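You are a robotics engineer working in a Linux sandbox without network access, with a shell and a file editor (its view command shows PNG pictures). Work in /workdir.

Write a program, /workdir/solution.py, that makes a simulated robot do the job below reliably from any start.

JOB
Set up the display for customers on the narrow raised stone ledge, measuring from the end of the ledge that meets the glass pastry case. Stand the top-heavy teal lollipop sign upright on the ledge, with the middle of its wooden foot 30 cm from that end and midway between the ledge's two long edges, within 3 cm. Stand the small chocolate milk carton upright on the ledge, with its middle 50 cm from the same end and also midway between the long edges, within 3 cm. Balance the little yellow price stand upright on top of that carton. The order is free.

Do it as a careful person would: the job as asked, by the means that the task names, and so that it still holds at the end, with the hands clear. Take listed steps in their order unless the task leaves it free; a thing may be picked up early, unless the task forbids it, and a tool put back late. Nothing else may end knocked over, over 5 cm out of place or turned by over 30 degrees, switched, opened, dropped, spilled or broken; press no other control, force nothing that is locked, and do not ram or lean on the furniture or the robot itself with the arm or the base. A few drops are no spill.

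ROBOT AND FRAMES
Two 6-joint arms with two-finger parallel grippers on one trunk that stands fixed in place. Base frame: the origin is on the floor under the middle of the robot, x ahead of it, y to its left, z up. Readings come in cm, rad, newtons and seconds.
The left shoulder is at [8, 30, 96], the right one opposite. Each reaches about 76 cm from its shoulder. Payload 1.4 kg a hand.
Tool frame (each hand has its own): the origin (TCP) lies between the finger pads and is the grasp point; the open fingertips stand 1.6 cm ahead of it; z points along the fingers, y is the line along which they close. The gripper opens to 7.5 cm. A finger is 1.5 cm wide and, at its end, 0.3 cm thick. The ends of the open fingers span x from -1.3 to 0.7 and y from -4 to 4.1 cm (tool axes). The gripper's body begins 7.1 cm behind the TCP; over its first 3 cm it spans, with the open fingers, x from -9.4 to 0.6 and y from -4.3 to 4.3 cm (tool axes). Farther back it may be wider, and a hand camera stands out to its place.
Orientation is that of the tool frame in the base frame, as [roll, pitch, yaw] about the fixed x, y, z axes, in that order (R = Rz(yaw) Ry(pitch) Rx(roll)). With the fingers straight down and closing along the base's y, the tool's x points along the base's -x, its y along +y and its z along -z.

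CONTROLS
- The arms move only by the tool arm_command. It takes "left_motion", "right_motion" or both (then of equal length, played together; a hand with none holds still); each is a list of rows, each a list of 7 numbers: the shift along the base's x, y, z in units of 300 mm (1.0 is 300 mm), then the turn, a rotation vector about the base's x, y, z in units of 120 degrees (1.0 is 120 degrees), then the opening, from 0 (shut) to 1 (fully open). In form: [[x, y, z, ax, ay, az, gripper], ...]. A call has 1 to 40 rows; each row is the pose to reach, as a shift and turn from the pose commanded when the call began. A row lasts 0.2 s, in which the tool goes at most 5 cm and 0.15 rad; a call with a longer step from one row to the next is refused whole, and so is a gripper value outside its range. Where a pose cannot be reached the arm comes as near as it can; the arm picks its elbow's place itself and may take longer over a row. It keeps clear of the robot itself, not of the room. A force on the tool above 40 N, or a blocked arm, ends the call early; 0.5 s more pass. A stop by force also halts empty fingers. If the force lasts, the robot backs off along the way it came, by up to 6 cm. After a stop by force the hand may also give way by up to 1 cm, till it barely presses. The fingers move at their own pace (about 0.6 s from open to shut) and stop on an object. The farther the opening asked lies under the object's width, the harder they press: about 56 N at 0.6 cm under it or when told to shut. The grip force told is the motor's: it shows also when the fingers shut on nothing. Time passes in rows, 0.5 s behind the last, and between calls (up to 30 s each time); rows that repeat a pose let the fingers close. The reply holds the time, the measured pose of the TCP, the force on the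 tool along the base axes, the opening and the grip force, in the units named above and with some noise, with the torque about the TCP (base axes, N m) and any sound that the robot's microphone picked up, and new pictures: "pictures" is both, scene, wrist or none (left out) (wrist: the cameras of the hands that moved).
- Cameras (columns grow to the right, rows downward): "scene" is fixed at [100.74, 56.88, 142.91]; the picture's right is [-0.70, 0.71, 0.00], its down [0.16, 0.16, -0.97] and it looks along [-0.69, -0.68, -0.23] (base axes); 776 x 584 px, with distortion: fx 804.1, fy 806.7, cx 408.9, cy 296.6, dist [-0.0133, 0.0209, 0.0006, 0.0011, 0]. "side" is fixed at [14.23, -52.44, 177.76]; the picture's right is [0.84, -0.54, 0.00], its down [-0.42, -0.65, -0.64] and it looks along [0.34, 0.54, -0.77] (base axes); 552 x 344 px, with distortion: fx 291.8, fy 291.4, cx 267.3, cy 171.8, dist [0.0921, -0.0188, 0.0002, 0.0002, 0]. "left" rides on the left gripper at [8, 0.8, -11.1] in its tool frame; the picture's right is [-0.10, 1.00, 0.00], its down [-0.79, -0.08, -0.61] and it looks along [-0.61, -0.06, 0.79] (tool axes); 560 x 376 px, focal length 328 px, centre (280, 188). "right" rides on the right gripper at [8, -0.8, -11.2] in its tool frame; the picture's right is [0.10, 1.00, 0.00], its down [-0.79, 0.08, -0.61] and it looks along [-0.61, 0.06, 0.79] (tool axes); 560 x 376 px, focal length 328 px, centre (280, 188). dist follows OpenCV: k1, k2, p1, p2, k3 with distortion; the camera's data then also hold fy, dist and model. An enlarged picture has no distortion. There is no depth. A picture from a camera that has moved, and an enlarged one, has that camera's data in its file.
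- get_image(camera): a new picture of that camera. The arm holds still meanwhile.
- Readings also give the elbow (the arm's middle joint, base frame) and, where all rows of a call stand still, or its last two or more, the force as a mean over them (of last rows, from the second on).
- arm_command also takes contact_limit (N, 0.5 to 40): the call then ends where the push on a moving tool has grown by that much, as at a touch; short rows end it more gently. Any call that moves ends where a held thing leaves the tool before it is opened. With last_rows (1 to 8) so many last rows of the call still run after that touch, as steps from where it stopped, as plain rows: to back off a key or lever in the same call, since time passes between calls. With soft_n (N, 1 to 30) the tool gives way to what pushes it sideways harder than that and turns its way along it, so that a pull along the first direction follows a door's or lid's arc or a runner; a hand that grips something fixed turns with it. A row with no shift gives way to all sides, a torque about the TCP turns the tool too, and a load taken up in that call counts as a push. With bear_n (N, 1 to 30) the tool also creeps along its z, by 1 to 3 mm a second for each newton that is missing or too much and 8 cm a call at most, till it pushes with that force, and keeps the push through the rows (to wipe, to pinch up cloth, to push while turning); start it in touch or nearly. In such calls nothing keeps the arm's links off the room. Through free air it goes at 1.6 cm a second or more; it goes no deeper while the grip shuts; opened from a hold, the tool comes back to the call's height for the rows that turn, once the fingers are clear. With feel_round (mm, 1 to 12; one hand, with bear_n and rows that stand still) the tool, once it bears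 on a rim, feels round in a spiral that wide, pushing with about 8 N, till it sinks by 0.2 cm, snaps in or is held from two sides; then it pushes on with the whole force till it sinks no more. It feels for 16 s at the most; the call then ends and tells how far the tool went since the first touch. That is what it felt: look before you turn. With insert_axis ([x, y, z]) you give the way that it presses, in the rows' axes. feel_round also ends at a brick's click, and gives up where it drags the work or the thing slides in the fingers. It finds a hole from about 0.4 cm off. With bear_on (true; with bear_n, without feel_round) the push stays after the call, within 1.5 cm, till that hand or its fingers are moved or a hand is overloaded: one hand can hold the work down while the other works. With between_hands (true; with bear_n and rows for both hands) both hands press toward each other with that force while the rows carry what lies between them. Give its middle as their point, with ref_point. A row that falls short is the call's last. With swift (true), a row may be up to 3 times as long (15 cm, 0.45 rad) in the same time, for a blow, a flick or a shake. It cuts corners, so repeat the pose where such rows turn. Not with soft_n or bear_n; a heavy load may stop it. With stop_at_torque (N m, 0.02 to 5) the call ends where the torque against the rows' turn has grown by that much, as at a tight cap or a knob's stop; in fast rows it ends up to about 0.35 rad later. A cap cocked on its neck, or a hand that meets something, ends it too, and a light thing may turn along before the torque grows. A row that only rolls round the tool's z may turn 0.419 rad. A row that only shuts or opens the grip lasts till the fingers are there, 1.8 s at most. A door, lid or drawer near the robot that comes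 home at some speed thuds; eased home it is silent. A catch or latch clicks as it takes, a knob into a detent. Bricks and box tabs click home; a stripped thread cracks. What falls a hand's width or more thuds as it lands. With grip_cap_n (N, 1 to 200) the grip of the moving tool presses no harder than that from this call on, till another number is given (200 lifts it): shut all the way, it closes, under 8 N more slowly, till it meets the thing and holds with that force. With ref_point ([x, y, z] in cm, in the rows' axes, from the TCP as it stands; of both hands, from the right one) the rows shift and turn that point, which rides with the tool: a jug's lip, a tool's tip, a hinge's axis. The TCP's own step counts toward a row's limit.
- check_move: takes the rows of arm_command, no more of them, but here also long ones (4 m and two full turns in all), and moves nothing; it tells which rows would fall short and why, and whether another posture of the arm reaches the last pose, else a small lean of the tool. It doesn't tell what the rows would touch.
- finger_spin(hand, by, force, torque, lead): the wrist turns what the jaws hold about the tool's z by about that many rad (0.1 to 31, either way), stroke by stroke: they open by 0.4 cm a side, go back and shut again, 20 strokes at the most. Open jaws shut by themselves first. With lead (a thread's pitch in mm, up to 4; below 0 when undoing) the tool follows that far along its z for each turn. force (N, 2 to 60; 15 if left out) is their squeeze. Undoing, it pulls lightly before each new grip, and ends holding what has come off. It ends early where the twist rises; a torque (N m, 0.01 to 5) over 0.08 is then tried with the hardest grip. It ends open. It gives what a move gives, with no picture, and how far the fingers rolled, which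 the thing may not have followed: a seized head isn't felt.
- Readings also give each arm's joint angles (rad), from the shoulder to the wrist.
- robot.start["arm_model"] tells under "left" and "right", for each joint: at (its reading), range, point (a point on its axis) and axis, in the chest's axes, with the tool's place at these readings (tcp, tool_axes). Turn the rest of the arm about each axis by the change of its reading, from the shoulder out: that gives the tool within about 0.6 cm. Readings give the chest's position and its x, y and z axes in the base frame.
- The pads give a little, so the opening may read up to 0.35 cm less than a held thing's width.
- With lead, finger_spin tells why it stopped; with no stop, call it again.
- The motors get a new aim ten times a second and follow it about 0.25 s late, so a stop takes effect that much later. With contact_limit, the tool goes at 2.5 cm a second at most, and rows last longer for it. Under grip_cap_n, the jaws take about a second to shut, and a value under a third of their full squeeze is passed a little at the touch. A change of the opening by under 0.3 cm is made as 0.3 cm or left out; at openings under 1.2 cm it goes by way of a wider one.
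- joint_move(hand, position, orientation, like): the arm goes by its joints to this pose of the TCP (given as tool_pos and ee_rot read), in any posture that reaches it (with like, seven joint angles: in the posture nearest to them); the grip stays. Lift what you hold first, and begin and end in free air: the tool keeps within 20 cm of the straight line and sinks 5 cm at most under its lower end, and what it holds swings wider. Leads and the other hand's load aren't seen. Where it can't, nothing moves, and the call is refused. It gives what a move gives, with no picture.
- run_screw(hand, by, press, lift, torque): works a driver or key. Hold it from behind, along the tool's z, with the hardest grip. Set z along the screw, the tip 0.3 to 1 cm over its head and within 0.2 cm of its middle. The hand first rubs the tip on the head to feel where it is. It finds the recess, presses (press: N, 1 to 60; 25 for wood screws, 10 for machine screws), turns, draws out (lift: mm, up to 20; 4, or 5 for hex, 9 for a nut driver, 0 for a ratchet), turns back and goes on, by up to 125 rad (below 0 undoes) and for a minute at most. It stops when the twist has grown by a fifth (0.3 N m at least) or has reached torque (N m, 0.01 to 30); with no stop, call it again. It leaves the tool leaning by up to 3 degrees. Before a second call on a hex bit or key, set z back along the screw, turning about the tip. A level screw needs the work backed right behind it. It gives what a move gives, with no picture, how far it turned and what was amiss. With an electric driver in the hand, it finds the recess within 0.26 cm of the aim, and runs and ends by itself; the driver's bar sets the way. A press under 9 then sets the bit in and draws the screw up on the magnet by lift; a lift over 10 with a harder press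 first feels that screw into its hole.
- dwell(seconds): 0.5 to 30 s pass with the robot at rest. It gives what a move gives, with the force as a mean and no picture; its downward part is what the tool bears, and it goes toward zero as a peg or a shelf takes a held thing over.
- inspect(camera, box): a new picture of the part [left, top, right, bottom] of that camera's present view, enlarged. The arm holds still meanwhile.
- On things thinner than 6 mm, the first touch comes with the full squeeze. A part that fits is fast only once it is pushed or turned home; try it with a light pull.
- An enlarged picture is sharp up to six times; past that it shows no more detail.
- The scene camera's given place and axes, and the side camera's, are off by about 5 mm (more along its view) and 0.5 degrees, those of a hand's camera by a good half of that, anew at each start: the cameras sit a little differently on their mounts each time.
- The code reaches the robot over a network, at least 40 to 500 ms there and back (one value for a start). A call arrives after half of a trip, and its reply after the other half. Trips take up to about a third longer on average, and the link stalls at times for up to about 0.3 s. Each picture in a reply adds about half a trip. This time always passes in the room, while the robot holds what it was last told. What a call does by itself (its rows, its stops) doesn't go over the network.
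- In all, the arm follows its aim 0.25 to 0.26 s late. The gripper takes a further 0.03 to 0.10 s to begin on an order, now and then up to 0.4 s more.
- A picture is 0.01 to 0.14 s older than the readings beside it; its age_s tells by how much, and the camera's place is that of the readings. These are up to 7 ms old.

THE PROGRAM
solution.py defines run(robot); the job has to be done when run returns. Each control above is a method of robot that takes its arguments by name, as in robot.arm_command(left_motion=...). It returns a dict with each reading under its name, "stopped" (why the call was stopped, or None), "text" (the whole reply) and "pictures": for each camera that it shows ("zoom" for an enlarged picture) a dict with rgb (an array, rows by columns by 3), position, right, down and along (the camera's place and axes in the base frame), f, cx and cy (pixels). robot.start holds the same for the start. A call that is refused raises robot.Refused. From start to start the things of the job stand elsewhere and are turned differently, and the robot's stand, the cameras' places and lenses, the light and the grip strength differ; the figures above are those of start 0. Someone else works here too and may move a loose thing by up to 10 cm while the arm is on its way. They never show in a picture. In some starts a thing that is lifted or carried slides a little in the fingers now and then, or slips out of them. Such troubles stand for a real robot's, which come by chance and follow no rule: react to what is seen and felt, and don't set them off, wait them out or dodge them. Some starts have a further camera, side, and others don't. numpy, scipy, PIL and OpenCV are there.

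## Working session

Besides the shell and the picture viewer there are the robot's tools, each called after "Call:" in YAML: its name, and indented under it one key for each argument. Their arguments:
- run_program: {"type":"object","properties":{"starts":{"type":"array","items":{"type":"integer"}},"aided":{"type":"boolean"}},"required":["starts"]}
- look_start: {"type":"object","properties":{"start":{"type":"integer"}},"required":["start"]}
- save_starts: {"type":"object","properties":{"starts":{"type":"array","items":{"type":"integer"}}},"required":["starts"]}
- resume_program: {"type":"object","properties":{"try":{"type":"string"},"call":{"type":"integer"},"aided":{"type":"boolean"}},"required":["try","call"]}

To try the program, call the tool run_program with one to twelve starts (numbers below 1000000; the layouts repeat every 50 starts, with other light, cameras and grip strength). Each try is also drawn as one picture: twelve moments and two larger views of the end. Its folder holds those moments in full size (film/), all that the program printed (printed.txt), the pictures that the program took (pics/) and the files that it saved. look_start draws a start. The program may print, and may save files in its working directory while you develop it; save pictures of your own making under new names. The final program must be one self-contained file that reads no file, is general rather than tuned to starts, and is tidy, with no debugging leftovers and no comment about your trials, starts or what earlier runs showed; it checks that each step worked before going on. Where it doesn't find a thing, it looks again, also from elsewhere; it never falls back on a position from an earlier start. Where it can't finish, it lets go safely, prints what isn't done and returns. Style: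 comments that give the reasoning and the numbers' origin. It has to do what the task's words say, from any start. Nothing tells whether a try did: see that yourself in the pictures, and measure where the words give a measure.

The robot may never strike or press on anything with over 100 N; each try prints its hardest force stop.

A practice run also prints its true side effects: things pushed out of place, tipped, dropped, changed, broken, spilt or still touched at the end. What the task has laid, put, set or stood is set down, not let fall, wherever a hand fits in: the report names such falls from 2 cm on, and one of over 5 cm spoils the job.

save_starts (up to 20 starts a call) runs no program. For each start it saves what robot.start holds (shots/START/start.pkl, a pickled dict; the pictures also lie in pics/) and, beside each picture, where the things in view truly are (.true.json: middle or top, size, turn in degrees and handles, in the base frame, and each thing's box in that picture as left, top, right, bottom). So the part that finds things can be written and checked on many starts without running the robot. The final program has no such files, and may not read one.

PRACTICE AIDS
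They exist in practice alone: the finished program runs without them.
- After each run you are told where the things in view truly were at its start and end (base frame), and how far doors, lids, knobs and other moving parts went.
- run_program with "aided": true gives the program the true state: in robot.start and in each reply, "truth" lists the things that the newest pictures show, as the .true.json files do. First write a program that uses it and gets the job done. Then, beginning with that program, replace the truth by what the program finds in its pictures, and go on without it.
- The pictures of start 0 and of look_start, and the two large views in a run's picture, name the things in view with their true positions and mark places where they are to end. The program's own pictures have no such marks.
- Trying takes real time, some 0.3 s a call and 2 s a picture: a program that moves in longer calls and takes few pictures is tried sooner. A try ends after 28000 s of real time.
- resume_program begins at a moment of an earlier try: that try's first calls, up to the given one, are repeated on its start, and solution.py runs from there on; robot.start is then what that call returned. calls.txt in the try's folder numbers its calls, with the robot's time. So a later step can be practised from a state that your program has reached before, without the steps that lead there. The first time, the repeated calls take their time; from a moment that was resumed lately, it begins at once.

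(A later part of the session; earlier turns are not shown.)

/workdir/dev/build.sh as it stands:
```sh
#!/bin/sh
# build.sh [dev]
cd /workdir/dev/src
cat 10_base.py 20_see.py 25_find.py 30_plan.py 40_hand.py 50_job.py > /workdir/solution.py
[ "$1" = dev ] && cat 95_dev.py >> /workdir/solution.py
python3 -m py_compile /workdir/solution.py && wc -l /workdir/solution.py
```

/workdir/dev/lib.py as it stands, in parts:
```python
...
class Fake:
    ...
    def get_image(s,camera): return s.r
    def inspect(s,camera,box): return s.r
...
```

Call:
run_program:
  starts: [250,256,260,263]

```text
start 250: the program ran to its end; ended at 359 s after 204 calls; force stops 0; side effects: price milk tipped; picture: runs/020_start250/film.png
truly, at the start (base frame, cm): lollipop sign middle [50.0, -18.2, 116.9], turned -90.0 degrees; customers' ledge top [51.2, 36.2, 104.5], turned -90.0 degrees; chocolate milk carton middle [51.3, 14.8, 108.7], turned 113.0 degrees; price stand middle [51.1, 0.5, 106.1], turned 92.0 degrees; tumbler middle [65.0, 21.0, 94.6], turned -90.0 degrees; espresso cup middle [70.5, 31.0, 92.8], turned 10.0 degrees; steel milk jug middle [65.5, 9.5, 95.5], turned 0.0 degrees
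truly, at the end (base frame, cm): lollipop sign middle [51.8, -29.3, 117.0], turned -90.0 degrees; customers' ledge top [51.2, 36.2, 104.5], turned -90.0 degrees; chocolate milk carton middle [51.3, 14.8, 108.7], turned 113.0 degrees; price stand middle [52.7, -0.2, 105.1], turned 97.0 degrees
Looking again: the stand is not where it was.
Looking again: the stand is not where it was.
Looking again: the stand is not where it was.
Looking again: the stand is not where it was.
Stopped, since the stand is not where it was. Not done: carton, stand.

start 256: the program ran to its end; ended at 256 s after 188 calls; force stops 0; side effects: none; picture: runs/020_start256/film.png
truly, at the start (base frame, cm): lollipop sign middle [49.4, -14.3, 116.9], turned -90.0 degrees; customers' ledge top [51.2, 36.2, 104.5], turned -90.0 degrees; chocolate milk carton middle [49.7, 28.8, 108.7], turned 73.0 degrees; price stand middle [51.2, 14.1, 106.1], turned 3.0 degrees; tumbler middle [65.0, 21.0, 94.6], turned -90.0 degrees; espresso cup middle [70.5, 31.0, 92.8], turned 10.0 degrees; steel milk jug middle [65.5, 9.5, 95.5], turned 0.0 degrees
truly, at the end (base frame, cm): lollipop sign middle [51.9, -28.1, 117.0], turned -89.0 degrees; customers' ledge top [51.2, 36.2, 104.5], turned -90.0 degrees; chocolate milk carton middle [51.3, -8.4, 108.7], turned 72.0 degrees; price stand middle [51.2, -7.6, 114.6], turned 0.0 degrees
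The sign, the carton and the price stand are in place.

start 260: the program ran to its end; ended at 268 s after 192 calls; force stops 0; side effects: none; picture: runs/020_start260/film.png
truly, at the start (base frame, cm): lollipop sign middle [55.0, -14.8, 116.9], turned -90.0 degrees; customers' ledge top [56.2, 36.2, 104.5], turned -90.0 degrees; chocolate milk carton middle [55.5, 23.6, 108.7], turned -147.0 degrees; price stand middle [57.5, 5.5, 106.1], turned 170.0 degrees; tumbler middle [70.0, 21.0, 94.6], turned -90.0 degrees; steel milk jug middle [70.5, 9.5, 95.5], turned 0.0 degrees; espresso cup middle [75.5, 31.0, 92.8], turned 10.0 degrees
truly, at the end (base frame, cm): lollipop sign middle [56.8, -28.9, 117.0], turned -90.0 degrees; customers' ledge top [56.2, 36.2, 104.5], turned -90.0 degrees; chocolate milk carton middle [56.6, -8.7, 108.7], turned 179.0 degrees; price stand middle [56.9, -9.0, 114.6], turned 180.0 degrees
The sign, the carton and the price stand are in place.

start 263: the program ran to its end; ended at 254 s after 176 calls; force stops 0; side effects: none; picture: runs/020_start263/film.png
truly, at the start (base frame, cm): lollipop sign middle [58.2, -12.5, 116.9], turned -90.0 degrees; customers' ledge top [56.2, 41.2, 104.5], turned -90.0 degrees; chocolate milk carton middle [57.4, 24.1, 108.7], turned 162.0 degrees; price stand middle [57.2, 10.0, 106.1], turned 29.0 degrees; tumbler middle [70.0, 26.0, 94.6], turned -90.0 degrees; steel milk jug middle [70.5, 14.5, 95.5], turned 0.0 degrees; espresso cup middle [75.5, 36.0, 92.8], turned 10.0 degrees
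truly, at the end (base frame, cm): lollipop sign middle [56.7, -23.8, 117.0], turned -90.0 degrees; customers' ledge top [56.2, 41.2, 104.5], turned -90.0 degrees; chocolate milk carton middle [56.3, -4.4, 108.7], turned 160.0 degrees; price stand middle [56.6, -3.8, 114.6], turned -10.0 degrees
The sign, the carton and the price stand are in place.
```

View /workdir/runs/020_start250/film.png

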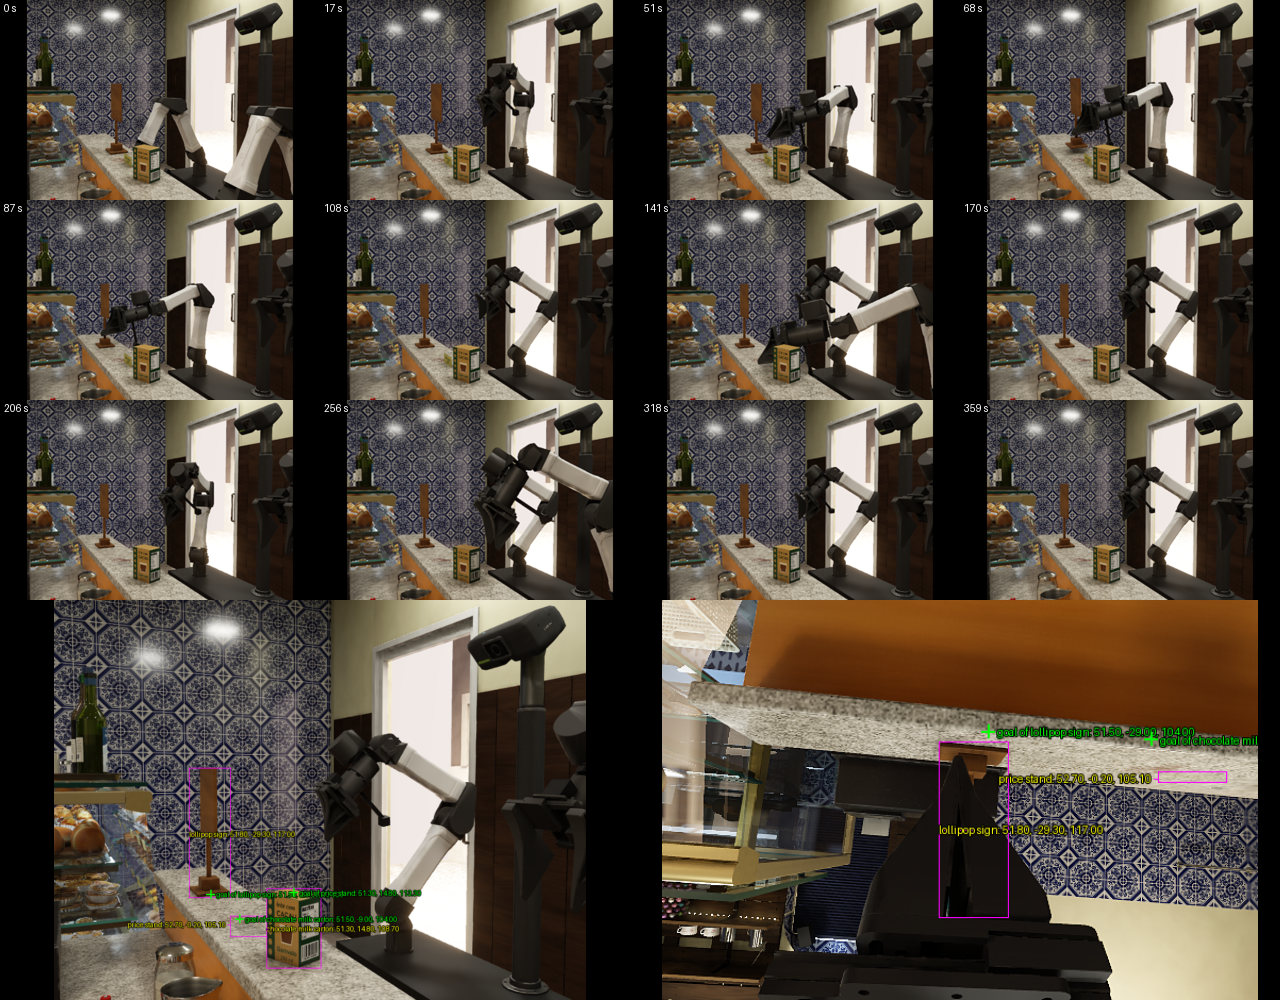

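```bash
cd /workdir/runs/020_start250; ls; ls pics | tr '\n' ' '; echo; cut -c1-170 calls.txt | sed -n 55,135p
```

```text
calls.txt
film
film.png
pics
printed.txt
solution.py
000_left.json 000_left.png 000_right.json 000_right.png 000_scene.json 000_scene.png 000_side.json 000_side.png 010_right.json 010_right.png 013_right.json 013_right.png 017_left.json 017_left.png 019_left.json 019_left.png 022_left.json 022_left.png 024_left.json 024_left.png 025_zoom.json 025_zoom.png 029_right.json 029_right.png 031_right.json 031_right.png 034_right.json 034_right.png 051_right.json 051_right.png 054_right.json 054_right.png 075_right.json 075_right.png 079_left.json 079_left.png 082_left.json 082_left.png 083_zoom.json 083_zoom.png 085_left.json 085_left.png 102_left.json 102_left.png 103_zoom.json 103_zoom.png 106_left.json 106_left.png 107_zoom.json 107_zoom.png 109_left.json 109_left.png 110_zoom.json 110_zoom.png 112_left.json 112_left.png 113_zoom.json 113_zoom.png 117_right.json 117_right.png 119_right.json 119_right.png 123_left.json 123_left.png 125_left.json 125_left.png 128_left.json 128_left.png 130_left.json 130_left.png 131_zoom.json 131_zoom.png 133_left.json 133_left.png 134_zoom.json 134_zoom.png 137_left.json 137_left.png 138_zoom.json 138_zoom.png 140_left.json 140_left.png 141_zoom.json 141_zoom.png 144_right.json 144_right.png 147_right.json 147_right.png 150_left.json 150_left.png 152_left.json 152_left.png 156_right.json 156_right.png 158_right.json 158_right.png 160_right.json 160_right.png 164_left.json 164_left.png 166_left.json 166_left.png 168_left.json 168_left.png 171_left.json 171_left.png 173_left.json 173_left.png 174_zoom.json 174_zoom.png 176_left.json 176_left.png 177_zoom.json 177_zoom.png 179_left.json 179_left.png 180_zoom.json 180_zoom.png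 183_left.json 183_left.png 184_zoom.json 184_zoom.png 187_right.json 187_right.png 189_right.json 189_right.png 193_left.json 193_left.png 195_left.json 195_left.png 197_left.json 197_left.png 201_right.json 201_right.png 202_zoom.json 202_zoom.png 204_right.json 204_right.png 205_zoom.json 205_zoom.png 207_right.json 207_right.png 208_zoom.json 208_zoom.png 210_right.json 210_right.png 211_zoom.json 211_zoom.png 215_right.json 215_right.png 217_right.json 217_right.png 220_left.json 220_left.png 222_left.json 222_left.png 225_left.json 225_left.png 227_left.json 227_left.png 228_zoom.json 228_zoom.png 230_left.json 230_left.png 231_zoom.json 231_zoom.png 233_left.json 233_left.png 234_zoom.json 234_zoom.png 236_left.json 236_left.png 237_zoom.json 237_zoom.png 
55 91.2 s arm_command
56 93.5 s arm_command
57 95.5 s arm_command
58 97.9 s arm_command
59 100.9 s arm_command
60 101.2 s get_image
61 108.5 s arm_command
62 112.9 s arm_command
63 113.2 s get_image
64 116.5 s arm_command
65 116.8 s get_image
66 117.5 s inspect
67 120.3 s arm_command
68 120.6 s get_image
69 122.3 s arm_command
70 124.4 s arm_command
71 125.4 s arm_command
72 126.5 s arm_command
73 127.6 s arm_command
74 128.6 s arm_command
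75 133.6 s arm_command
76 135.9 s arm_command
77 137.3 s arm_command
78 139.1 s arm_command
79 141.1 s arm_command
80 143.1 s arm_command
81 146.2 s arm_command
82 146.5 s get_image
83 147.3 s inspect
84 149.4 s arm_command
85 149.8 s get_image
86 150.6 s inspect
87 152.7 s arm_command
88 153.0 s get_image
89 153.8 s inspect
90 156.1 s arm_command
91 156.4 s get_image
92 157.2 s inspect
93 160.9 s arm_command
94 163.4 s arm_command
95 163.8 s get_image
96 167.1 s arm_command
97 167.4 s get_image
98 169.8 s arm_command
99 173.0 s arm_command
100 173.4 s get_image
101 176.2 s arm_command
102 176.5 s get_image
103 183.9 s arm_command
104 184.2 s get_image
105 187.4 s arm_command
106 187.7 s get_image
107 188.5 s inspect
108 190.8 s arm_command
109 191.1 s get_image
110 191.9 s inspect
111 194.0 s arm_command
112 194.3 s get_image
113 195.1 s inspect
114 197.3 s arm_command
115 197.6 s get_image
116 198.3 s inspect
117 200.9 s arm_command
118 203.0 s arm_command
119 203.2 s get_image
120 206.5 s arm_command
121 206.8 s get_image
122 209.2 s arm_command
123 211.7 s arm_command
124 212.0 s get_image
125 214.8 s arm_command
126 215.1 s get_image
127 221.2 s arm_command
128 222.9 s arm_command
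129 223.2 s get_image
130 225.5 s arm_command
131 225.9 s get_image
132 228.5 s arm_command
133 228.9 s get_image
134 231.9 s arm_command
135 234.8 s arm_command
```

```bash
cd /workdir/runs/020_start250; python3 - <<'EOF'
from PIL import Image
ims=[Image.open(f'pics/{n}.png').convert('RGB').resize((560,376)).rotate(180) for n in ('082_left','083_zoom','085_left','102_left','103_zoom','107_zoom')]
m=Image.new('RGB',(1680,752))
for i,im in enumerate(ims): m.paste(im,(i%3*560,i//3*376))
m.save('/workdir/dev/m1.png')
EOF
ls film; cat pics/085_left.json | head -30
```

```text
00_0s.png
01_17s.png
02_51s.png
03_68s.png
04_87s.png
05_108s.png
06_141s.png
07_170s.png
08_206s.png
09_256s.png
10_318s.png
11_359s.png
{"position": [38.71, 11.84, 106.62], "right": [0.6385, 0.7606, 0.1173], "down": [-0.393, 0.1912, 0.8994], "along": [0.6617, -0.6204, 0.421], "f": 327.9, "cx": 280.0, "cy": 188.0, "age_s": 0.051}
```

View /workdir/dev/m1.png

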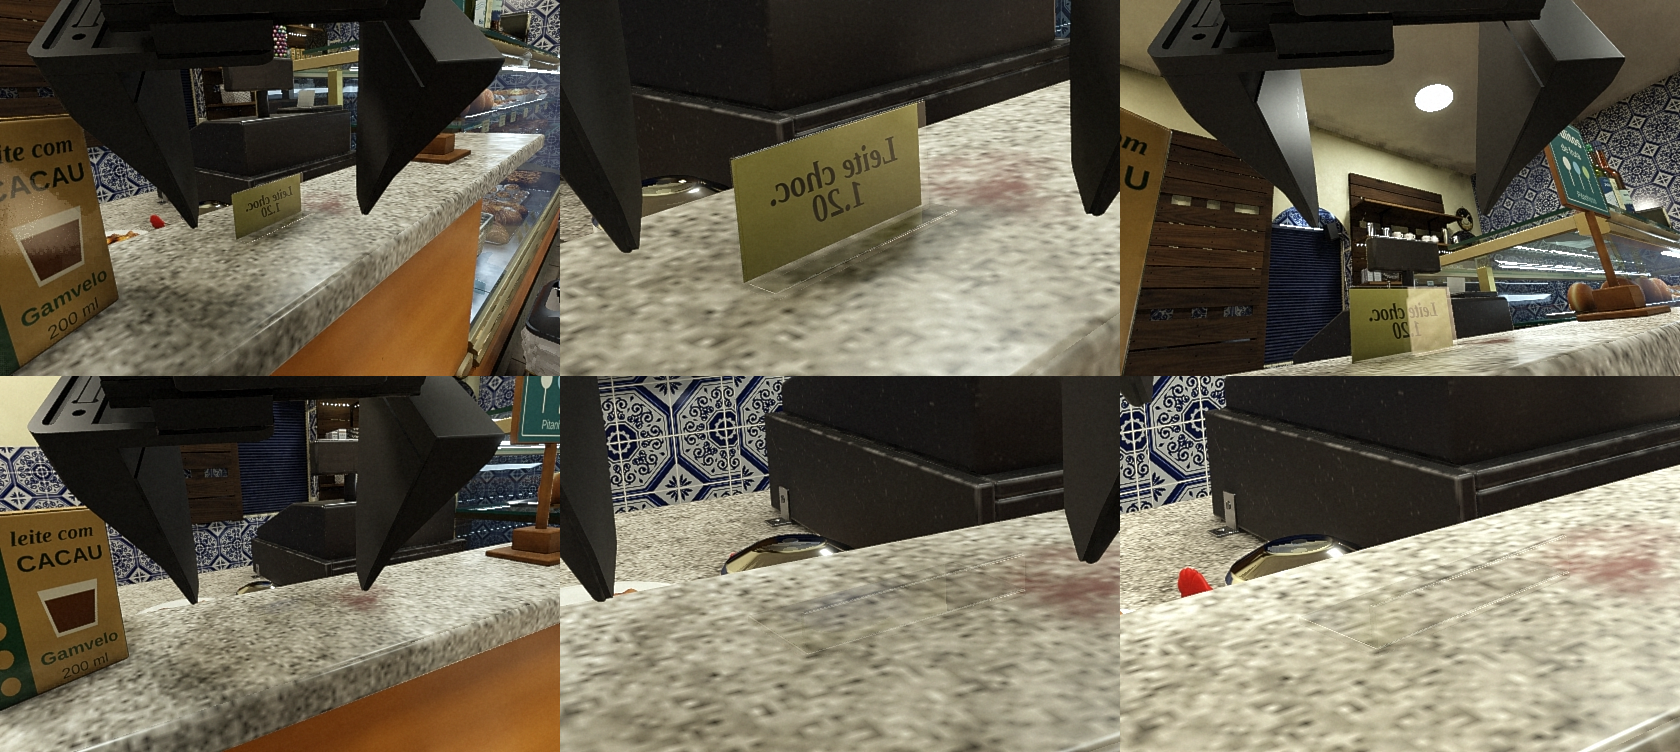

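```bash
cd /workdir/dev; ./build.sh dev; cat src/96_exp.py; cat odd.sh; cat lib.py | head -60
```

```text
1564 /workdir/solution.py

def _work(j):
    JOB.append(j); _note(j.robot.start); j.raise_hands(); j.survey()
    for k in ('carton','sign','stand'): j.check(k)
    j.lost=False
    st=STYLES['stand']; full=st.slants; rng=np.random.default_rng(int(abs(j.robot.start['left_tool_pos'][0])*1000)%997)
    for n in range(8):
        th=j.scene.things['stand']; plan=None
        for s in [(40,50,60,50)[n%4],50,40,60,30,0]:
            st.slants=np.radians([-s,s]); spot=np.r_[j.scene.ledge.spot(0)[0],np.clip(th.place[1],j.scene.things['sign'].place[1]+11,j.scene.things['carton'].place[1]-10),104.5]
            for hd in rng.permutation([-30,-20,20,30]):
                plan=plan_transfer(j.arms,j.scene,'stand',spot,np.radians([hd]))
                if plan and plan.cost<(np.radians(s)/.3)**2+5: break
                plan=None
            if plan: break
        if plan is None: break
        plan=j.review(plan)
        if plan is None: continue
        t=TR['price stand']; P('EXP slant',round(np.degrees(wrap(heading_of(plan.pick)-th.yaw,np.pi))),'rel true yaw',round(np.degrees(wrap(heading_of(plan.pick)-np.radians(t['yaw'])))))
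        j.transfer(plan)
Job.work=_work
#!/bin/sh
# odd.sh RUNPREFIX : the unusual lines of dev.txt
for d in /workdir/runs/$1_*; do echo "== ${d##*/}"; grep -E '!!|SLID|NOFIT|ABAND|None|False|^    #' $d/dev.txt | cut -c1-150 | head -${2:-12}; done
import pickle,sys,glob,time,re
from geo import load,truth
from mont import mont
for f in ('10_base','20_see','25_find','30_plan','40_hand'): exec(compile(open(f'/workdir/dev/src/{f}.py').read(),f,'exec'))
np.set_printoptions(suppress=True,linewidth=200,precision=2)
NAMES = {'sign': 'lollipop sign', 'carton': 'chocolate milk carton', 'stand': 'price stand'}
def rawview(e):
    p=e['pic']; A=np.column_stack([p[k] for k in('right','down','along')]); A=Rotation.from_matrix(A).as_matrix(); pos=np.array(p['position'])
    v=View(p,pos,A)
    for P in hand_outline(e['width']): v.cover(v.depth,e['place']+P@e['axes'].T)
    return v
def tthing(e,k):
    t=e['truth'][NAMES[k]]; h={'sign':12.45,'carton':4.25,'stand':1.6}[k]
    return Thing(k,np.array(t['centre'])-[0,0,h] if t['tilt'] else t['centre'][:2]+[t['foot_top_z'][0]],spin(np.radians(t['yaw']))),t['tilt']
def ledge_of(e): l=e['truth']["customers' ledge"]['top']; return Ledge(l[0]-7,l[1]-95,104.5)
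def correct(e,v,c): C=turn(c); v.axes=C@v.axes; v.place=e['place']+C@(v.place-e['place'])
def level(e,v,prior=np.zeros(3),sd=0.06):
    correct(e,v,prior); c,cov=level_by_edges(v,np.eye(3)*sd**2); correct(e,v,c)
    return turn_vector(turn(c)@turn(prior)),cov
def draw(v,th,col=(255,0,255)):
    im=v.rgb.copy()
    if th is None: return im
    for p in v.project(outline(v,th)[1]): cv2.circle(im,tuple(np.clip(np.round(p*16),-1e6,1e6).astype(int)),8,col,-1,cv2.LINE_AA,4)
    if hasattr(th,'dbg'):
        for p,ok in zip(*th.dbg): cv2.circle(im,tuple(np.round(p*16).astype(int)),10,(0,255,0) if ok else (255,0,0),-1,cv2.LINE_AA,4)
    return im
def crop(v,im,th,half):
    c=th.place+UP*{'sign':7,'carton':4.2,'stand':1.6}[th.kind]; p=v.project(c); w=half*v.focal/v.local(c)[2]
    M=np.array([[-150/w,0,150+p[0]*150/w],[0,-150/w,150+p[1]*150/w]]); return cv2.warpAffine(im,M,(300,300),flags=cv2.INTER_CUBIC)[...,::-1]
def logs(pat='00[567]_*'):
    for f in sorted(glob.glob(f'/workdir/runs/{pat}/log.pkl')):
        L=pickle.load(open(f,'rb')); W={h:np.median([rawview(e).white() for e in L if e['hand']==h and e['tag']=='survey'],0) for h in('left','right')}
        yield f.split('/')[-2],L,W
PAL=dict(teal=(0,255,255),green=(0,255,0),card=(255,255,0),ochre=(0,80,255),wood=(255,0,0),orange=(255,0,255))
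def cmap(v): return np.clip(sum(v.scores[k][...,None]*np.array(c) for k,c in PAL.items()),0,255).astype(np.uint8)
def get(run,i):
    r,L,W=next(logs('00[567]_start%s'%run if isinstance(run,int) else run)); e=L[i]
    if 'zoom' in e['tag']: c,_=level(L[i-1],rawview(L[i-1])); v=rawview(e); correct(e,v,c)
    else: v=rawview(e); level(e,v)
    v.classify(W[e['hand']]); return e,v
class Fake:
    start=load(0)
    def set(s,e):
        h=e['hand']; q=np.insert(e['joints'],2,0); s.r={h+'_tool_pos':e.get('read_place',e['place']),h+'_ee_rot':Rotation.from_matrix(e.get('read_axes',e['axes'])).as_euler('xyz'),h+'_joint angles':q,h+'_width':e['width'],'pictures':{h:e['pic'],'zoom':e['pic']}}
    def get_image(s,camera): return s.r
    def inspect(s,camera,box): return s.r
def fakehands():
    F=Fake(); return F,{h:Hand(F,h) for h in('left','right')}
def LL(run): return pickle.load(open(glob.glob(f'/workdir/runs/{run}/log.pkl')[-1],'rb'))
def nview(L,i):
    e=L[i]; v=View(e['pic'],e['vplace'],e['vaxes'])
    for P in hand_outline(e['width']): v.cover(v.depth,e['place']+P@e['axes'].T)
    w=e['white'] if e['white'] is not None else v.white(); v.classify(w); return v
def nscene(e): return Scene(Ledge(**e['scene'][0]),{k:Thing(k,*p) for k,p in e['scene'][1].items()})
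def upr(im): return np.ascontiguousarray(im[::-1,::-1,::-1])
```

Call:
run_program:
  starts: [250]
  aided: true

```text
start 250: the program ran to its end; ended at 340 s after 181 calls; force stops 0; side effects: none; picture: runs/021_start250/film.png
truly, at the start (base frame, cm): lollipop sign middle [50.0, -18.2, 116.9], turned -90.0 degrees; customers' ledge top [51.2, 36.2, 104.5], turned -90.0 degrees; chocolate milk carton middle [51.3, 14.8, 108.7], turned 113.0 degrees; price stand middle [51.1, 0.5, 106.1], turned 92.0 degrees; tumbler middle [65.0, 21.0, 94.6], turned -90.0 degrees; espresso cup middle [70.5, 31.0, 92.8], turned 10.0 degrees; steel milk jug middle [65.5, 9.5, 95.5], turned 0.0 degrees
truly, at the end (base frame, cm): lollipop sign middle [51.0, -29.3, 117.0], turned -91.0 degrees; customers' ledge top [51.2, 36.2, 104.5], turned -90.0 degrees; chocolate milk carton middle [51.6, -9.1, 108.7], turned 140.0 degrees; price stand middle [52.0, -8.5, 114.6], turned 10.0 degrees
The sign, the carton and the price stand are in place.
```

```bash
cd /workdir/runs; cat 021_start250/dev.txt; cat 018_*/dev.txt | grep -E "EXP|^stand|grip|look.* st " | cut -c1-130 | head -120
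```

```text
survey 4 (0.8,-0.6) (0.2,0.1,0.0)-3 (0.1,0.1,0.0)-2 (0.7,0.3,0.0)-2
  look#4-4 ca l (0.7,-0.0,0.0)2 off (0.6,0.0,-0.3)  [51.3,14.8,108.7] y113 t0
  look#5-6 st l (1.3,0.4,0.0)1 off (0.6,0.0,-0.6)  [51.1,0.5,106.1] y92 t0
  look#7-7 si r (0.8,0.0,0.0)0 off (1.3,0.0,-0.0)  [50.0,-18.2,116.9] y-90 t0
  look#8-8 si r (0.8,-0.1,0.0)0 off (1.3,0.0,-0.0)  [50.0,-18.2,116.9] y-90 t0
sign r c0.1 w1.0 op4.5 az0>0 dip11 up2.5 t49
  pre#9 (-0.3,-0.1,0.6) [50.0,-18.2,116.9] y-90 t0
  grip 0.92 37.9 True
  held#10 w0.82 [49.0,-18.3,118.6] y-91 t3 (1.5,-0.1,1.3)1  fit (1.3,-0.1,0.3)1 t3 
  held#11 w0.82 [50.5,-29.3,117.8] y-91 t2 (1.3,-0.0,1.3)1  fit (1.0,-0.1,0.4)1 t2 
  down 1.65 1.58 1.59 1.61 1.61 1.58 True 0.82
  look#12-12 si r (0.8,-0.2,-0.0)-0 off (1.1,0.0,-0.2)  [51.0,-29.3,117.0] y-91 t0
  look#13-13 si r (0.9,-0.3,-0.0)-0 off (1.0,0.0,-0.3)  [51.0,-29.3,117.0] y-91 t0
  look#14-15 st r (1.3,0.0,0.0)0 off (1.4,0.0,-0.3)  [51.1,0.5,106.1] y92 t0
stand* r c7.2 w0.2 op7.5 az32>20 dip14 up2.5 t129
  pre#16 (0.3,-0.3,0.4) [51.1,0.5,106.1] y92 t0
  grip 0.14 22.0 True
  held#17 w0.14 [52.9,1.5,108.0] y32 t1 (1.1,-0.4,0.4)0   
  held#18 w0.14 [51.0,-18.7,109.3] y20 t1 (1.2,-0.5,0.3)-0   
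  down 1.62 1.19 1.05 0.73 0.57 0.24 0.15 0.14 0.15 True 0.14
  look#19-20 st r (0.8,-0.8,0.0)-0 off (1.4,0.0,-0.2)  [50.9,-18.9,106.1] y20 t0
  look#21-22 st l (0.4,-0.8,0.0)-1 off (0.5,-1.0,-0.8)  [50.9,-18.9,106.1] y20 t0
  look#23-23 ca l (0.7,-0.7,0.0)1 off (0.7,-1.0,-0.1)  [51.3,14.8,108.7] y113 t0
carton l c1.0 w4.0 op7.5 az-66>-40 dip31 up2.5 t197
  pre#24 (0.3,-0.3,0.0) [51.3,14.8,108.7] y113 t0
  grip 3.98 11.3 True
  held#25 w3.98 [48.5,14.9,111.0] y115 t1 (0.2,-1.1,-0.1)-0  fit (0.3,-1.2,0.1)0 t1 
  held#26 w3.98 [47.8,-8.7,110.6] y138 t4 (0.7,-0.7,0.5)0  fit (1.2,-1.0,0.5)-0 t6 
  down 1.52 0.84 0.63 0.62 0.56 0.56 True 3.98
  look#27-27 ca r (0.7,-0.1,0.0)2 off (1.3,0.0,-0.2)  [51.6,-9.1,108.7] y140 t0
  look#28-28 si r (0.8,-0.4,-0.0)-0 off (1.0,0.0,-0.2)  [51.0,-29.3,117.0] y-91 t0
  look#29-29 ca r (0.6,-0.2,0.0)2 off (1.2,0.0,-0.2)  [51.6,-9.1,108.7] y140 t0
  look#30-31 st r (0.8,-0.9,0.0)-0 off (1.3,0.0,-0.3)  [50.9,-18.9,106.1] y20 t0
stand r c1.2 w0.2 op5.0 az10>10 dip14 up11.0 t263
  pre#32 (-3.3,-0.5,0.3) [50.9,-18.9,106.1] y20 t0
  grip 0.17 9.7 True
  held#33 w0.17 [51.3,-19.6,117.1] y10 t0 (0.7,-0.7,0.1)-0   
  held#34 w0.17 [51.6,-8.8,117.0] y10 t0 (0.6,-0.6,0.0)0   
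  down 2.11 1.58 1.17 0.56 0.21 0.09 0.09 0.09 True 0.17
  look#35-36 st r (0.8,-0.8,0.0)-0 off (1.3,0.0,-0.3)  [52.0,-8.5,114.6] y10 t0
  look#37-38 st l (0.6,-0.8,0.0)-1 off (0.9,-0.8,-0.4)  [52.0,-8.5,114.6] y10 t0
  look#39-39 ca r (0.7,-0.1,0.0)2 off (1.3,0.0,-0.2)  [51.6,-9.1,108.7] y140 t0
  look#40-40 si r (0.8,-0.4,-0.0)-1 off (1.0,0.0,-0.2)  [51.0,-29.3,117.0] y-91 t0
clock 339.6 cpu 78
  look#6-7 st r (0.6,0.5,0.0)0 off (0.2,0.0,-0.2)  [51.1,0.5,106.1] y92 t0
  look#8-9 st l (0.5,0.5,0.0)1 off (0.8,-0.2,-0.1)  [51.1,0.5,106.1] y92 t0
EXP slant 41 rel true yaw -139
stand* l c9.9 w0.2 op7.5 az-47>-40 dip42 up2.5 t52
  grip 0.17 9.4 True
  look#13-14 st l (0.4,0.8,0.0)-1 off (0.7,-0.2,0.0)  [51.3,-0.2,106.1] y140 t0
  look#15-16 st r (0.4,0.7,0.0)-0 off (0.2,0.0,-0.1)  [51.3,-0.2,106.1] y140 t0
EXP slant 50 rel true yaw -130
stand* r c10.3 w0.2 op7.5 az10>20 dip14 up2.5 t104
  grip 0.17 9.5 True
  look#20-21 st l (-0.2,1.0,0.0)-0 off (0.7,-0.2,-0.2)  [52.5,0.4,106.1] y-160 t0
  look#22-23 st l (-0.2,1.2,0.0)0 off (0.5,-0.2,-0.1)  [52.5,0.4,106.1] y-160 t0
EXP slant -50 rel true yaw 130
stand* l c10.7 w0.2 op7.5 az-30>10 dip14 up2.5 t151
  grip 0.17 9.6 True
  look#27-28 st l (-0.1,1.1,0.0)0 off (0.5,-0.2,-0.0)  [53.3,1.0,106.1] y-170 t0
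  look#29-30 st r (0.1,1.5,0.0)-0 off (0.4,0.0,-0.5)  [53.3,1.0,106.1] y-170 t0
EXP slant 39 rel true yaw -140
stand* r c9.9 w0.2 op7.5 az50>40 dip37 up2.5 t210
  grip 0.0 10.8 False
  look#6-7 st l (-0.1,1.3,0.0)0 off (1.0,0.0,-0.1)  [51.0,3.9,106.1] y-158 t0
  look#8-9 st l (-0.1,1.5,0.0)0 off (0.9,0.0,-0.2)  [51.0,3.9,106.1] y-158 t0
EXP slant -40 rel true yaw 140
stand* l c7.4 w0.2 op7.5 az-18>10 dip14 up2.5 t48
  grip 0.16 9.4 True
  look#13-14 st l (0.1,1.6,0.0)-0 off (0.8,0.0,-0.1)  [52.2,3.9,106.1] y-170 t0
  look#15-16 st l (0.1,1.6,0.0)-0 off (0.9,0.0,-0.1)  [52.2,3.9,106.1] y-170 t0
EXP slant -50 rel true yaw 130
stand* l c11.6 w0.2 op7.5 az-40>-40 dip26 up2.5 t101
  grip 0.16 9.6 True
  look#20-21 st l (0.5,1.2,0.0)-1 off (1.0,0.0,-0.1)  [51.7,3.8,106.1] y140 t0
  look#22-23 st r (0.6,-0.2,0.0)-0 off (-1.0,0.0,0.3)  [51.7,3.8,106.1] y140 t0
EXP slant 60 rel true yaw -120
stand* r c14.0 w0.2 op7.5 az20>20 dip14 up2.5 t154
  grip 0.16 9.1 True
  look#27-28 st l (-0.1,1.3,0.0)0 off (1.0,0.0,-0.1)  [52.9,5.7,106.1] y-160 t0
  look#29-30 st l (-0.1,1.6,0.0)0 off (1.0,0.0,-0.0)  [52.9,5.7,106.1] y-160 t0
EXP slant -50 rel true yaw 130
stand* l c10.3 w0.2 op7.5 az-30>-30 dip14 up2.5 t208
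  grip 0.1 57.8 True
  look#34-35 st l (0.4,1.1,0.0)0 off (1.0,0.0,-0.1)  [51.9,5.2,106.1] y149 t0
  look#36-37 st l (0.4,1.2,0.0)0 off (1.1,0.0,-0.2)  [51.9,5.2,106.1] y149 t0
EXP slant 40 rel true yaw -140
stand* l c7.3 w0.2 op7.5 az9>-10 dip14 up2.5 t253
  grip 0.12 28.3 True
  look#41-42 st r (0.3,0.1,0.0)-0 off (-1.0,0.0,0.0)  [51.7,5.1,106.1] y170 t0
  look#43-44 st r (0.3,-0.1,0.0)-0 off (-1.1,0.0,0.0)  [51.7,5.1,106.1] y170 t0
EXP slant 50 rel true yaw -130
stand* r c10.9 w0.2 op7.5 az40>40 dip20 up2.5 t307
  grip 0.16 9.5 True
  look#48-49 st r (-0.4,-0.1,0.0)0 off (-0.9,0.0,-0.0)  [52.3,6.0,106.1] y-140 t0
  look#50-51 st l (-0.2,-0.1,0.0)0 off (1.0,-1.3,-0.2)  [52.3,6.0,106.1] y-140 t0
EXP slant -60 rel true yaw 120
stand* l c14.0 w0.2 op7.5 az-20>-20 dip14 up2.5 t359
  grip 0.16 9.7 True
  look#55-56 st l (0.2,-0.4,0.0)-0 off (1.2,-1.3,-0.3)  [53.1,5.3,106.1] y159 t0
  look#57-58 st l (0.1,-0.1,0.0)-0 off (0.8,-1.3,-0.3)  [53.1,5.3,106.1] y159 t0
EXP slant 50 rel true yaw -130
stand* l c10.8 w0.2 op7.5 az29>-10 dip14 up2.5 t408
  grip 0.16 7.8 True
  look#62-63 st r (0.3,0.1,0.0)0 off (-1.0,0.0,0.0)  [52.5,5.0,106.1] y170 t0
  look#6-7 st l (-0.8,-0.0,0.0)0 off (-0.8,0.0,0.3)  [52.3,1.2,106.1] y-59 t0
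  look#8-9 st l (-0.7,0.1,0.0)0 off (-0.7,0.0,0.2)  [52.3,1.2,106.1] y-59 t0
EXP slant 40 rel true yaw 40
stand* l c7.2 w0.2 op7.5 az-19>-20 dip14 up2.5 t43
  grip 0.16 9.1 True
  look#13-14 st l (-0.6,-0.2,0.0)0 off (-0.8,0.0,0.1)  [51.9,1.0,106.1] y-21 t0
  look#15-16 st r (-0.3,-0.4,0.0)0 off (0.2,0.0,-0.0)  [51.9,1.0,106.1] y-21 t0
EXP slant 50 rel true yaw 50
stand* r c10.5 w0.2 op7.5 az29>-10 dip14 up2.5 t90
  grip 0.13 29.2 True
  look#20-21 st r (-0.1,-0.7,0.0)-0 off (0.1,0.0,-0.0)  [52.3,1.7,106.1] y-10 t0
  look#22-23 st l (-0.1,-0.7,0.0)0 off (-0.5,-0.1,0.4)  [52.3,1.7,106.1] y-10 t0
EXP slant -60 rel true yaw -60
stand* l c16.9 w0.2 op7.5 az-70>-40 dip37 up2.5 t138
  grip 0.13 36.4 True
  look#27-28 st l (-0.7,-0.3,0.0)0 off (-0.8,-0.1,0.1)  [53.4,-0.5,106.1] y-40 t0
  look#29-30 st l (-0.5,-0.2,0.0)0 off (-0.6,-0.1,0.0)  [53.4,-0.5,106.1] y-40 t0
EXP slant 50 rel true yaw 50
stand* l c10.4 w0.2 op7.5 az10>-20 dip14 up2.5 t180
  grip 0.13 24.8 True
  look#34-35 st r (-0.4,-0.6,0.0)0 off (0.2,0.0,0.1)  [52.3,-0.8,106.1] y-21 t0
  look#36-37 st r (-0.4,-0.8,0.0)0 off (0.1,0.0,0.1)  [52.3,-0.8,106.1] y-21 t0
EXP slant 40 rel true yaw 40
stand* r c7.4 w0.2 op7.5 az19>-10 dip14 up2.5 t228
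  grip 0.13 30.4 True
  look#41-42 st r (-0.3,-0.7,0.0)0 off (0.2,0.0,0.2)  [52.1,-0.6,106.1] y-10 t0
  look#43-44 st l (-0.2,-0.7,0.0)-0 off (-0.5,-0.2,0.3)  [52.1,-0.6,106.1] y-10 t0
EXP slant -50 rel true yaw -50
stand* l c12.9 w0.2 op7.5 az-60>-30 dip37 up2.5 t275
  grip 0.13 29.5 True
  look#48-49 st l (-1.0,-0.3,0.0)1 off (-1.2,-0.2,0.1)  [52.2,-1.5,106.1] y-31 t0
  look#51-52 st r (-0.4,-0.5,0.0)0 off (0.3,0.0,-0.0)  [52.2,-1.5,106.1] y-31 t0
EXP slant 60 rel true yaw 60
stand* r c14.2 w0.2 op7.5 az29>30 dip14 up2.5 t320
  grip 0.18 8.1 True
  look#56-57 st r (-0.0,-0.8,0.0)-0 off (0.3,0.0,-0.1)  [52.5,-0.5,106.1] y30 t0
  look#58-59 st r (0.1,-0.7,0.0)-1 off (0.5,0.0,-0.2)  [52.5,-0.5,106.1] y30 t0
EXP slant -50 rel true yaw -51
stand* r c10.5 w0.2 op7.5 az-21>10 dip14 up2.5 t362
  grip 0.13 28.8 True
  look#63-64 st l (-0.0,-0.5,0.0)-0 off (-0.8,-0.2,0.1)  [52.2,-0.6,106.1] y10 t0
  look#6-7 st l (1.1,-0.8,0.0)-0 off (0.9,0.0,0.0)  [50.4,-2.7,106.1] y19 t0
  look#8-9 st r (1.0,-1.2,0.0)0 off (-0.2,0.0,-0.3)  [50.4,-2.7,106.1] y19 t0
EXP slant -39 rel true yaw -40
stand* r c7.4 w0.2 op7.5 az-21>20 dip14 up2.5 t55
  grip 0.14 11.6 True
  look#13-14 st r (0.9,-1.1,0.0)-1 off (-0.2,0.0,-0.3)  [51.7,-2.0,106.1] y21 t0
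  look#15-16 st l (1.1,-1.1,0.0)-1 off (0.9,-0.6,0.0)  [51.7,-2.0,106.1] y21 t0
EXP slant -50 rel true yaw -51
stand* l c10.5 w0.2 op7.5 az-30>10 dip14 up2.5 t114
  grip 0.18 10.7 True
  look#20-21 st l (1.2,-1.0,0.0)-0 off (0.6,-0.6,0.2)  [52.6,-2.1,106.1] y10 t0
  look#22-23 st l (1.0,-0.9,0.0)0 off (0.8,-0.6,0.2)  [52.6,-2.1,106.1] y10 t0
EXP slant -60 rel true yaw -60
stand* l c16.3 w0.2 op7.5 az-50>-30 dip37 up2.5 t163
  grip 0.14 27.1 True
  look#27-28 st l (0.4,-1.0,0.0)1 off (0.8,-0.6,-0.0)  [53.3,-3.0,106.1] y-31 t0
  look#29-30 st r (0.6,-1.3,0.0)1 off (-0.4,0.0,-0.2)  [53.3,-3.0,106.1] y-31 t0
EXP slant 50 rel true yaw 51
```

```bash
cd /workdir; cat > solution.py <<'EOF'
import numpy as np
def run(robot):
    def show(tag, cam='left'):
        r = robot.get_image(camera=cam)
        t = [t for t in r.get('truth', []) if t['name'] == 'price stand']
        s = robot.get_image(camera='side'); t = t or [t for t in s.get('truth', []) if t['name'] == 'price stand']
        print(tag, r['left_tool_pos'], np.round(np.degrees(r['left_ee_rot'])), r['left_width'], t and (t[0]['centre'], t[0]['yaw'], t[0]['tilt']))
        return r
    r = show('before')
    robot.inspect(camera='side', box=[200,100,330,180])
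    w = r['left_width']
    for o in np.arange(7.0, 0.9, -0.5):
        robot.arm_command(left_motion=[[0,0,0,0,0,0,o/7.5]]*2, grip_cap_n=8)
        show(o)
EOF
```

```text
(no output)
```

Call:
resume_program:
  try: "runs/020_start250"
  call: 74
  aided: true

```text
start 250: the program crashed; ended at 130 s after 2 calls; force stops 0; side effects: none; picture: runs/022_start250/film.png
truly, at the start (base frame, cm): lollipop sign middle [50.0, -18.2, 116.9], turned -90.0 degrees; customers' ledge top [51.2, 36.2, 104.5], turned -90.0 degrees; chocolate milk carton middle [51.3, 14.8, 108.7], turned 113.0 degrees; price stand middle [51.1, 0.5, 106.1], turned 92.0 degrees; tumbler middle [65.0, 21.0, 94.6], turned -90.0 degrees; espresso cup middle [70.5, 31.0, 92.8], turned 10.0 degrees; steel milk jug middle [65.5, 9.5, 95.5], turned 0.0 degrees
truly, at the end (base frame, cm): lollipop sign middle [51.8, -29.3, 117.0], turned -90.0 degrees; chocolate milk carton middle [51.3, 14.8, 108.7], turned 113.0 degrees; price stand middle [51.1, 0.5, 106.1], turned 92.0 degrees; sugar pourer middle [63.5, -1.5, 96.7], turned -90.0 degrees; steel milk jug middle [65.5, 9.5, 95.5], turned 0.0 degrees; tumbler middle [65.0, 21.0, 94.6], turned -90.0 degrees; sponge middle [74.5, 3.5, 91.6]; espresso cup middle [70.5, 31.0, 92.8], turned 10.0 degrees; tongs middle [85.1, -11.0, 91.5], turned 0.0 degrees; custard tart middle [89.0, 7.7, 91.9], turned -90.0 degrees; side plate middle [89.0, 4.0, 91.0], turned -90.0 degrees; teaspoon middle [80.0, 28.0, 90.7], turned -82.0 degrees
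Traceback (most recent call last):
  File "solution.py", line 9, in run
    r = show('before')
  File "solution.py", line 7, in show
    print(tag, r['left_tool_pos'], np.round(np.degrees(r['left_ee_rot'])), r['left_width'], t and (t[0]['centre'], t[0]['yaw'], t[0]['tilt']))
               ~^^^^^^^^^^^^^^^^^
KeyError: 'left_tool_pos'
```

```bash
cd /workdir; cat > solution.py <<'EOF'
import numpy as np
def run(robot):
    def show(tag, r):
        s = robot.get_image(camera='left')
        t = [t for t in s.get('truth', []) if t['name'] == 'price stand']
        if not t: t = [t for t in robot.get_image(camera='side').get('truth', []) if t['name'] == 'price stand']
        print(tag, r['left_tool_pos'], np.round(np.degrees(r['left_ee_rot'])), r['left_width'], t and (t[0]['centre'], t[0]['yaw'], t[0]['tilt']))
    show('before', robot.start)
    robot.inspect(camera='side', box=[240,110,340,172])
    robot.inspect(camera='scene', box=[200,380,380,515])
    for o in np.arange(7.0, 0.9, -0.5):
        show(o, robot.arm_command(left_motion=[[0,0,0,0,0,0,o/7.5]]*2, grip_cap_n=8))
EOF
```

```text
(no output)
```

Call:
resume_program:
  try: "runs/020_start250"
  call: 74
  aided: true

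```text
start 250: the program ran to its end; ended at 153 s after 29 calls; force stops 0; side effects: price milk tipped; picture: runs/023_start250/film.png
truly, at the start (base frame, cm): lollipop sign middle [50.0, -18.2, 116.9], turned -90.0 degrees; customers' ledge top [51.2, 36.2, 104.5], turned -90.0 degrees; chocolate milk carton middle [51.3, 14.8, 108.7], turned 113.0 degrees; price stand middle [51.1, 0.5, 106.1], turned 92.0 degrees; tumbler middle [65.0, 21.0, 94.6], turned -90.0 degrees; espresso cup middle [70.5, 31.0, 92.8], turned 10.0 degrees; steel milk jug middle [65.5, 9.5, 95.5], turned 0.0 degrees
truly, at the end (base frame, cm): lollipop sign middle [51.8, -29.3, 117.0], turned -90.0 degrees; chocolate milk carton middle [51.3, 14.8, 108.7], turned 113.0 degrees; price stand middle [53.0, 0.3, 105.1], turned 95.0 degrees; sugar pourer middle [63.5, -1.5, 96.7], turned -90.0 degrees; steel milk jug middle [65.5, 9.5, 95.5], turned 0.0 degrees; tumbler middle [65.0, 21.0, 94.6], turned -90.0 degrees; sponge middle [74.5, 3.5, 91.6]; espresso cup middle [70.5, 31.0, 92.8], turned 10.0 degrees; tongs middle [85.1, -11.0, 91.5], turned 0.0 degrees; custard tart middle [89.0, 7.7, 91.9], turned -90.0 degrees; side plate middle [89.0, 4.0, 91.0], turned -90.0 degrees; teaspoon middle [80.0, 28.0, 90.7], turned -82.0 degrees
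before [51.99, 1.5, 107.97] [173.  78. 135.] 7.51 ([51.1, 0.5, 106.1], 92.0, 0)
7.0 [52.03, 1.55, 107.96] [173.  78. 135.] 6.9 ([51.1, 0.5, 106.1], 92.0, 0)
6.5 [52.03, 1.55, 107.97] [173.  78. 135.] 6.6 ([51.1, 0.5, 106.1], 92.0, 0)
6.0 [52.07, 1.56, 107.98] [173.  78. 135.] 5.98 ([51.2, 0.5, 106.1], 93.0, 3)
5.5 [52.07, 1.56, 107.98] [173.  78. 135.] 5.44 ([52.4, 0.5, 106.1], 94.0, 45)
5.0 [52.07, 1.56, 107.98] [173.  78. 135.] 5.03 ([53.0, 0.3, 105.1], 95.0, 90)
4.5 [52.07, 1.56, 107.98] [173.  78. 135.] 4.45 ([53.0, 0.3, 105.1], 95.0, 90)
4.0 [52.07, 1.56, 107.98] [173.  78. 135.] 4.18 ([53.0, 0.3, 105.1], 95.0, 90)
3.5 [52.07, 1.56, 107.98] [173.  78. 135.] 3.57 ([53.0, 0.3, 105.1], 95.0, 90)
3.0 [52.07, 1.56, 107.98] [173.  78. 135.] 3.2 ([53.0, 0.3, 105.1], 95.0, 90)
2.5 [52.07, 1.56, 107.98] [173.  78. 135.] 2.48 ([53.0, 0.3, 105.1], 95.0, 90)
2.0 [52.07, 1.56, 107.98] [173.  78. 135.] 2.07 ([53.0, 0.3, 105.1], 95.0, 90)
1.5 [52.07, 1.56, 107.97] [173.  78. 135.] 1.5 ([53.0, 0.3, 105.1], 95.0, 90)
1.0 [52.07, 1.56, 107.97] [173.  78. 135.] 1.09 ([53.0, 0.3, 105.1], 95.0, 90)
```

```bash
cd /workdir/runs/023_start250; ls pics | tr '\n' ' '; python3 - <<'EOF'
from PIL import Image
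import glob
z=sorted(glob.glob('pics/*zoom.png'))[-2:]; L=sorted(glob.glob('pics/*_left.png'))[-14:]
ims=[Image.open(f).convert('RGB').resize((560,376)) for f in z]+[Image.open(L[i]).convert('RGB').rotate(180) for i in (0,3,4,5)]
m=Image.new('RGB',(1680,752))
for i,im in enumerate(ims): m.paste(im,(i%3*560,i//3*376))
m.save('/workdir/dev/m1.png')
EOF
```

```text
095_left.json 095_left.png 096_zoom.json 096_zoom.png 097_zoom.json 097_zoom.png 099_left.json 099_left.png 101_left.json 101_left.png 104_left.json 104_left.png 106_left.json 106_left.png 108_left.json 108_left.png 110_left.json 110_left.png 113_left.json 113_left.png 115_left.json 115_left.png 117_left.json 117_left.png 119_left.json 119_left.png 121_left.json 121_left.png 124_left.json 124_left.png 126_left.json 126_left.png 
```

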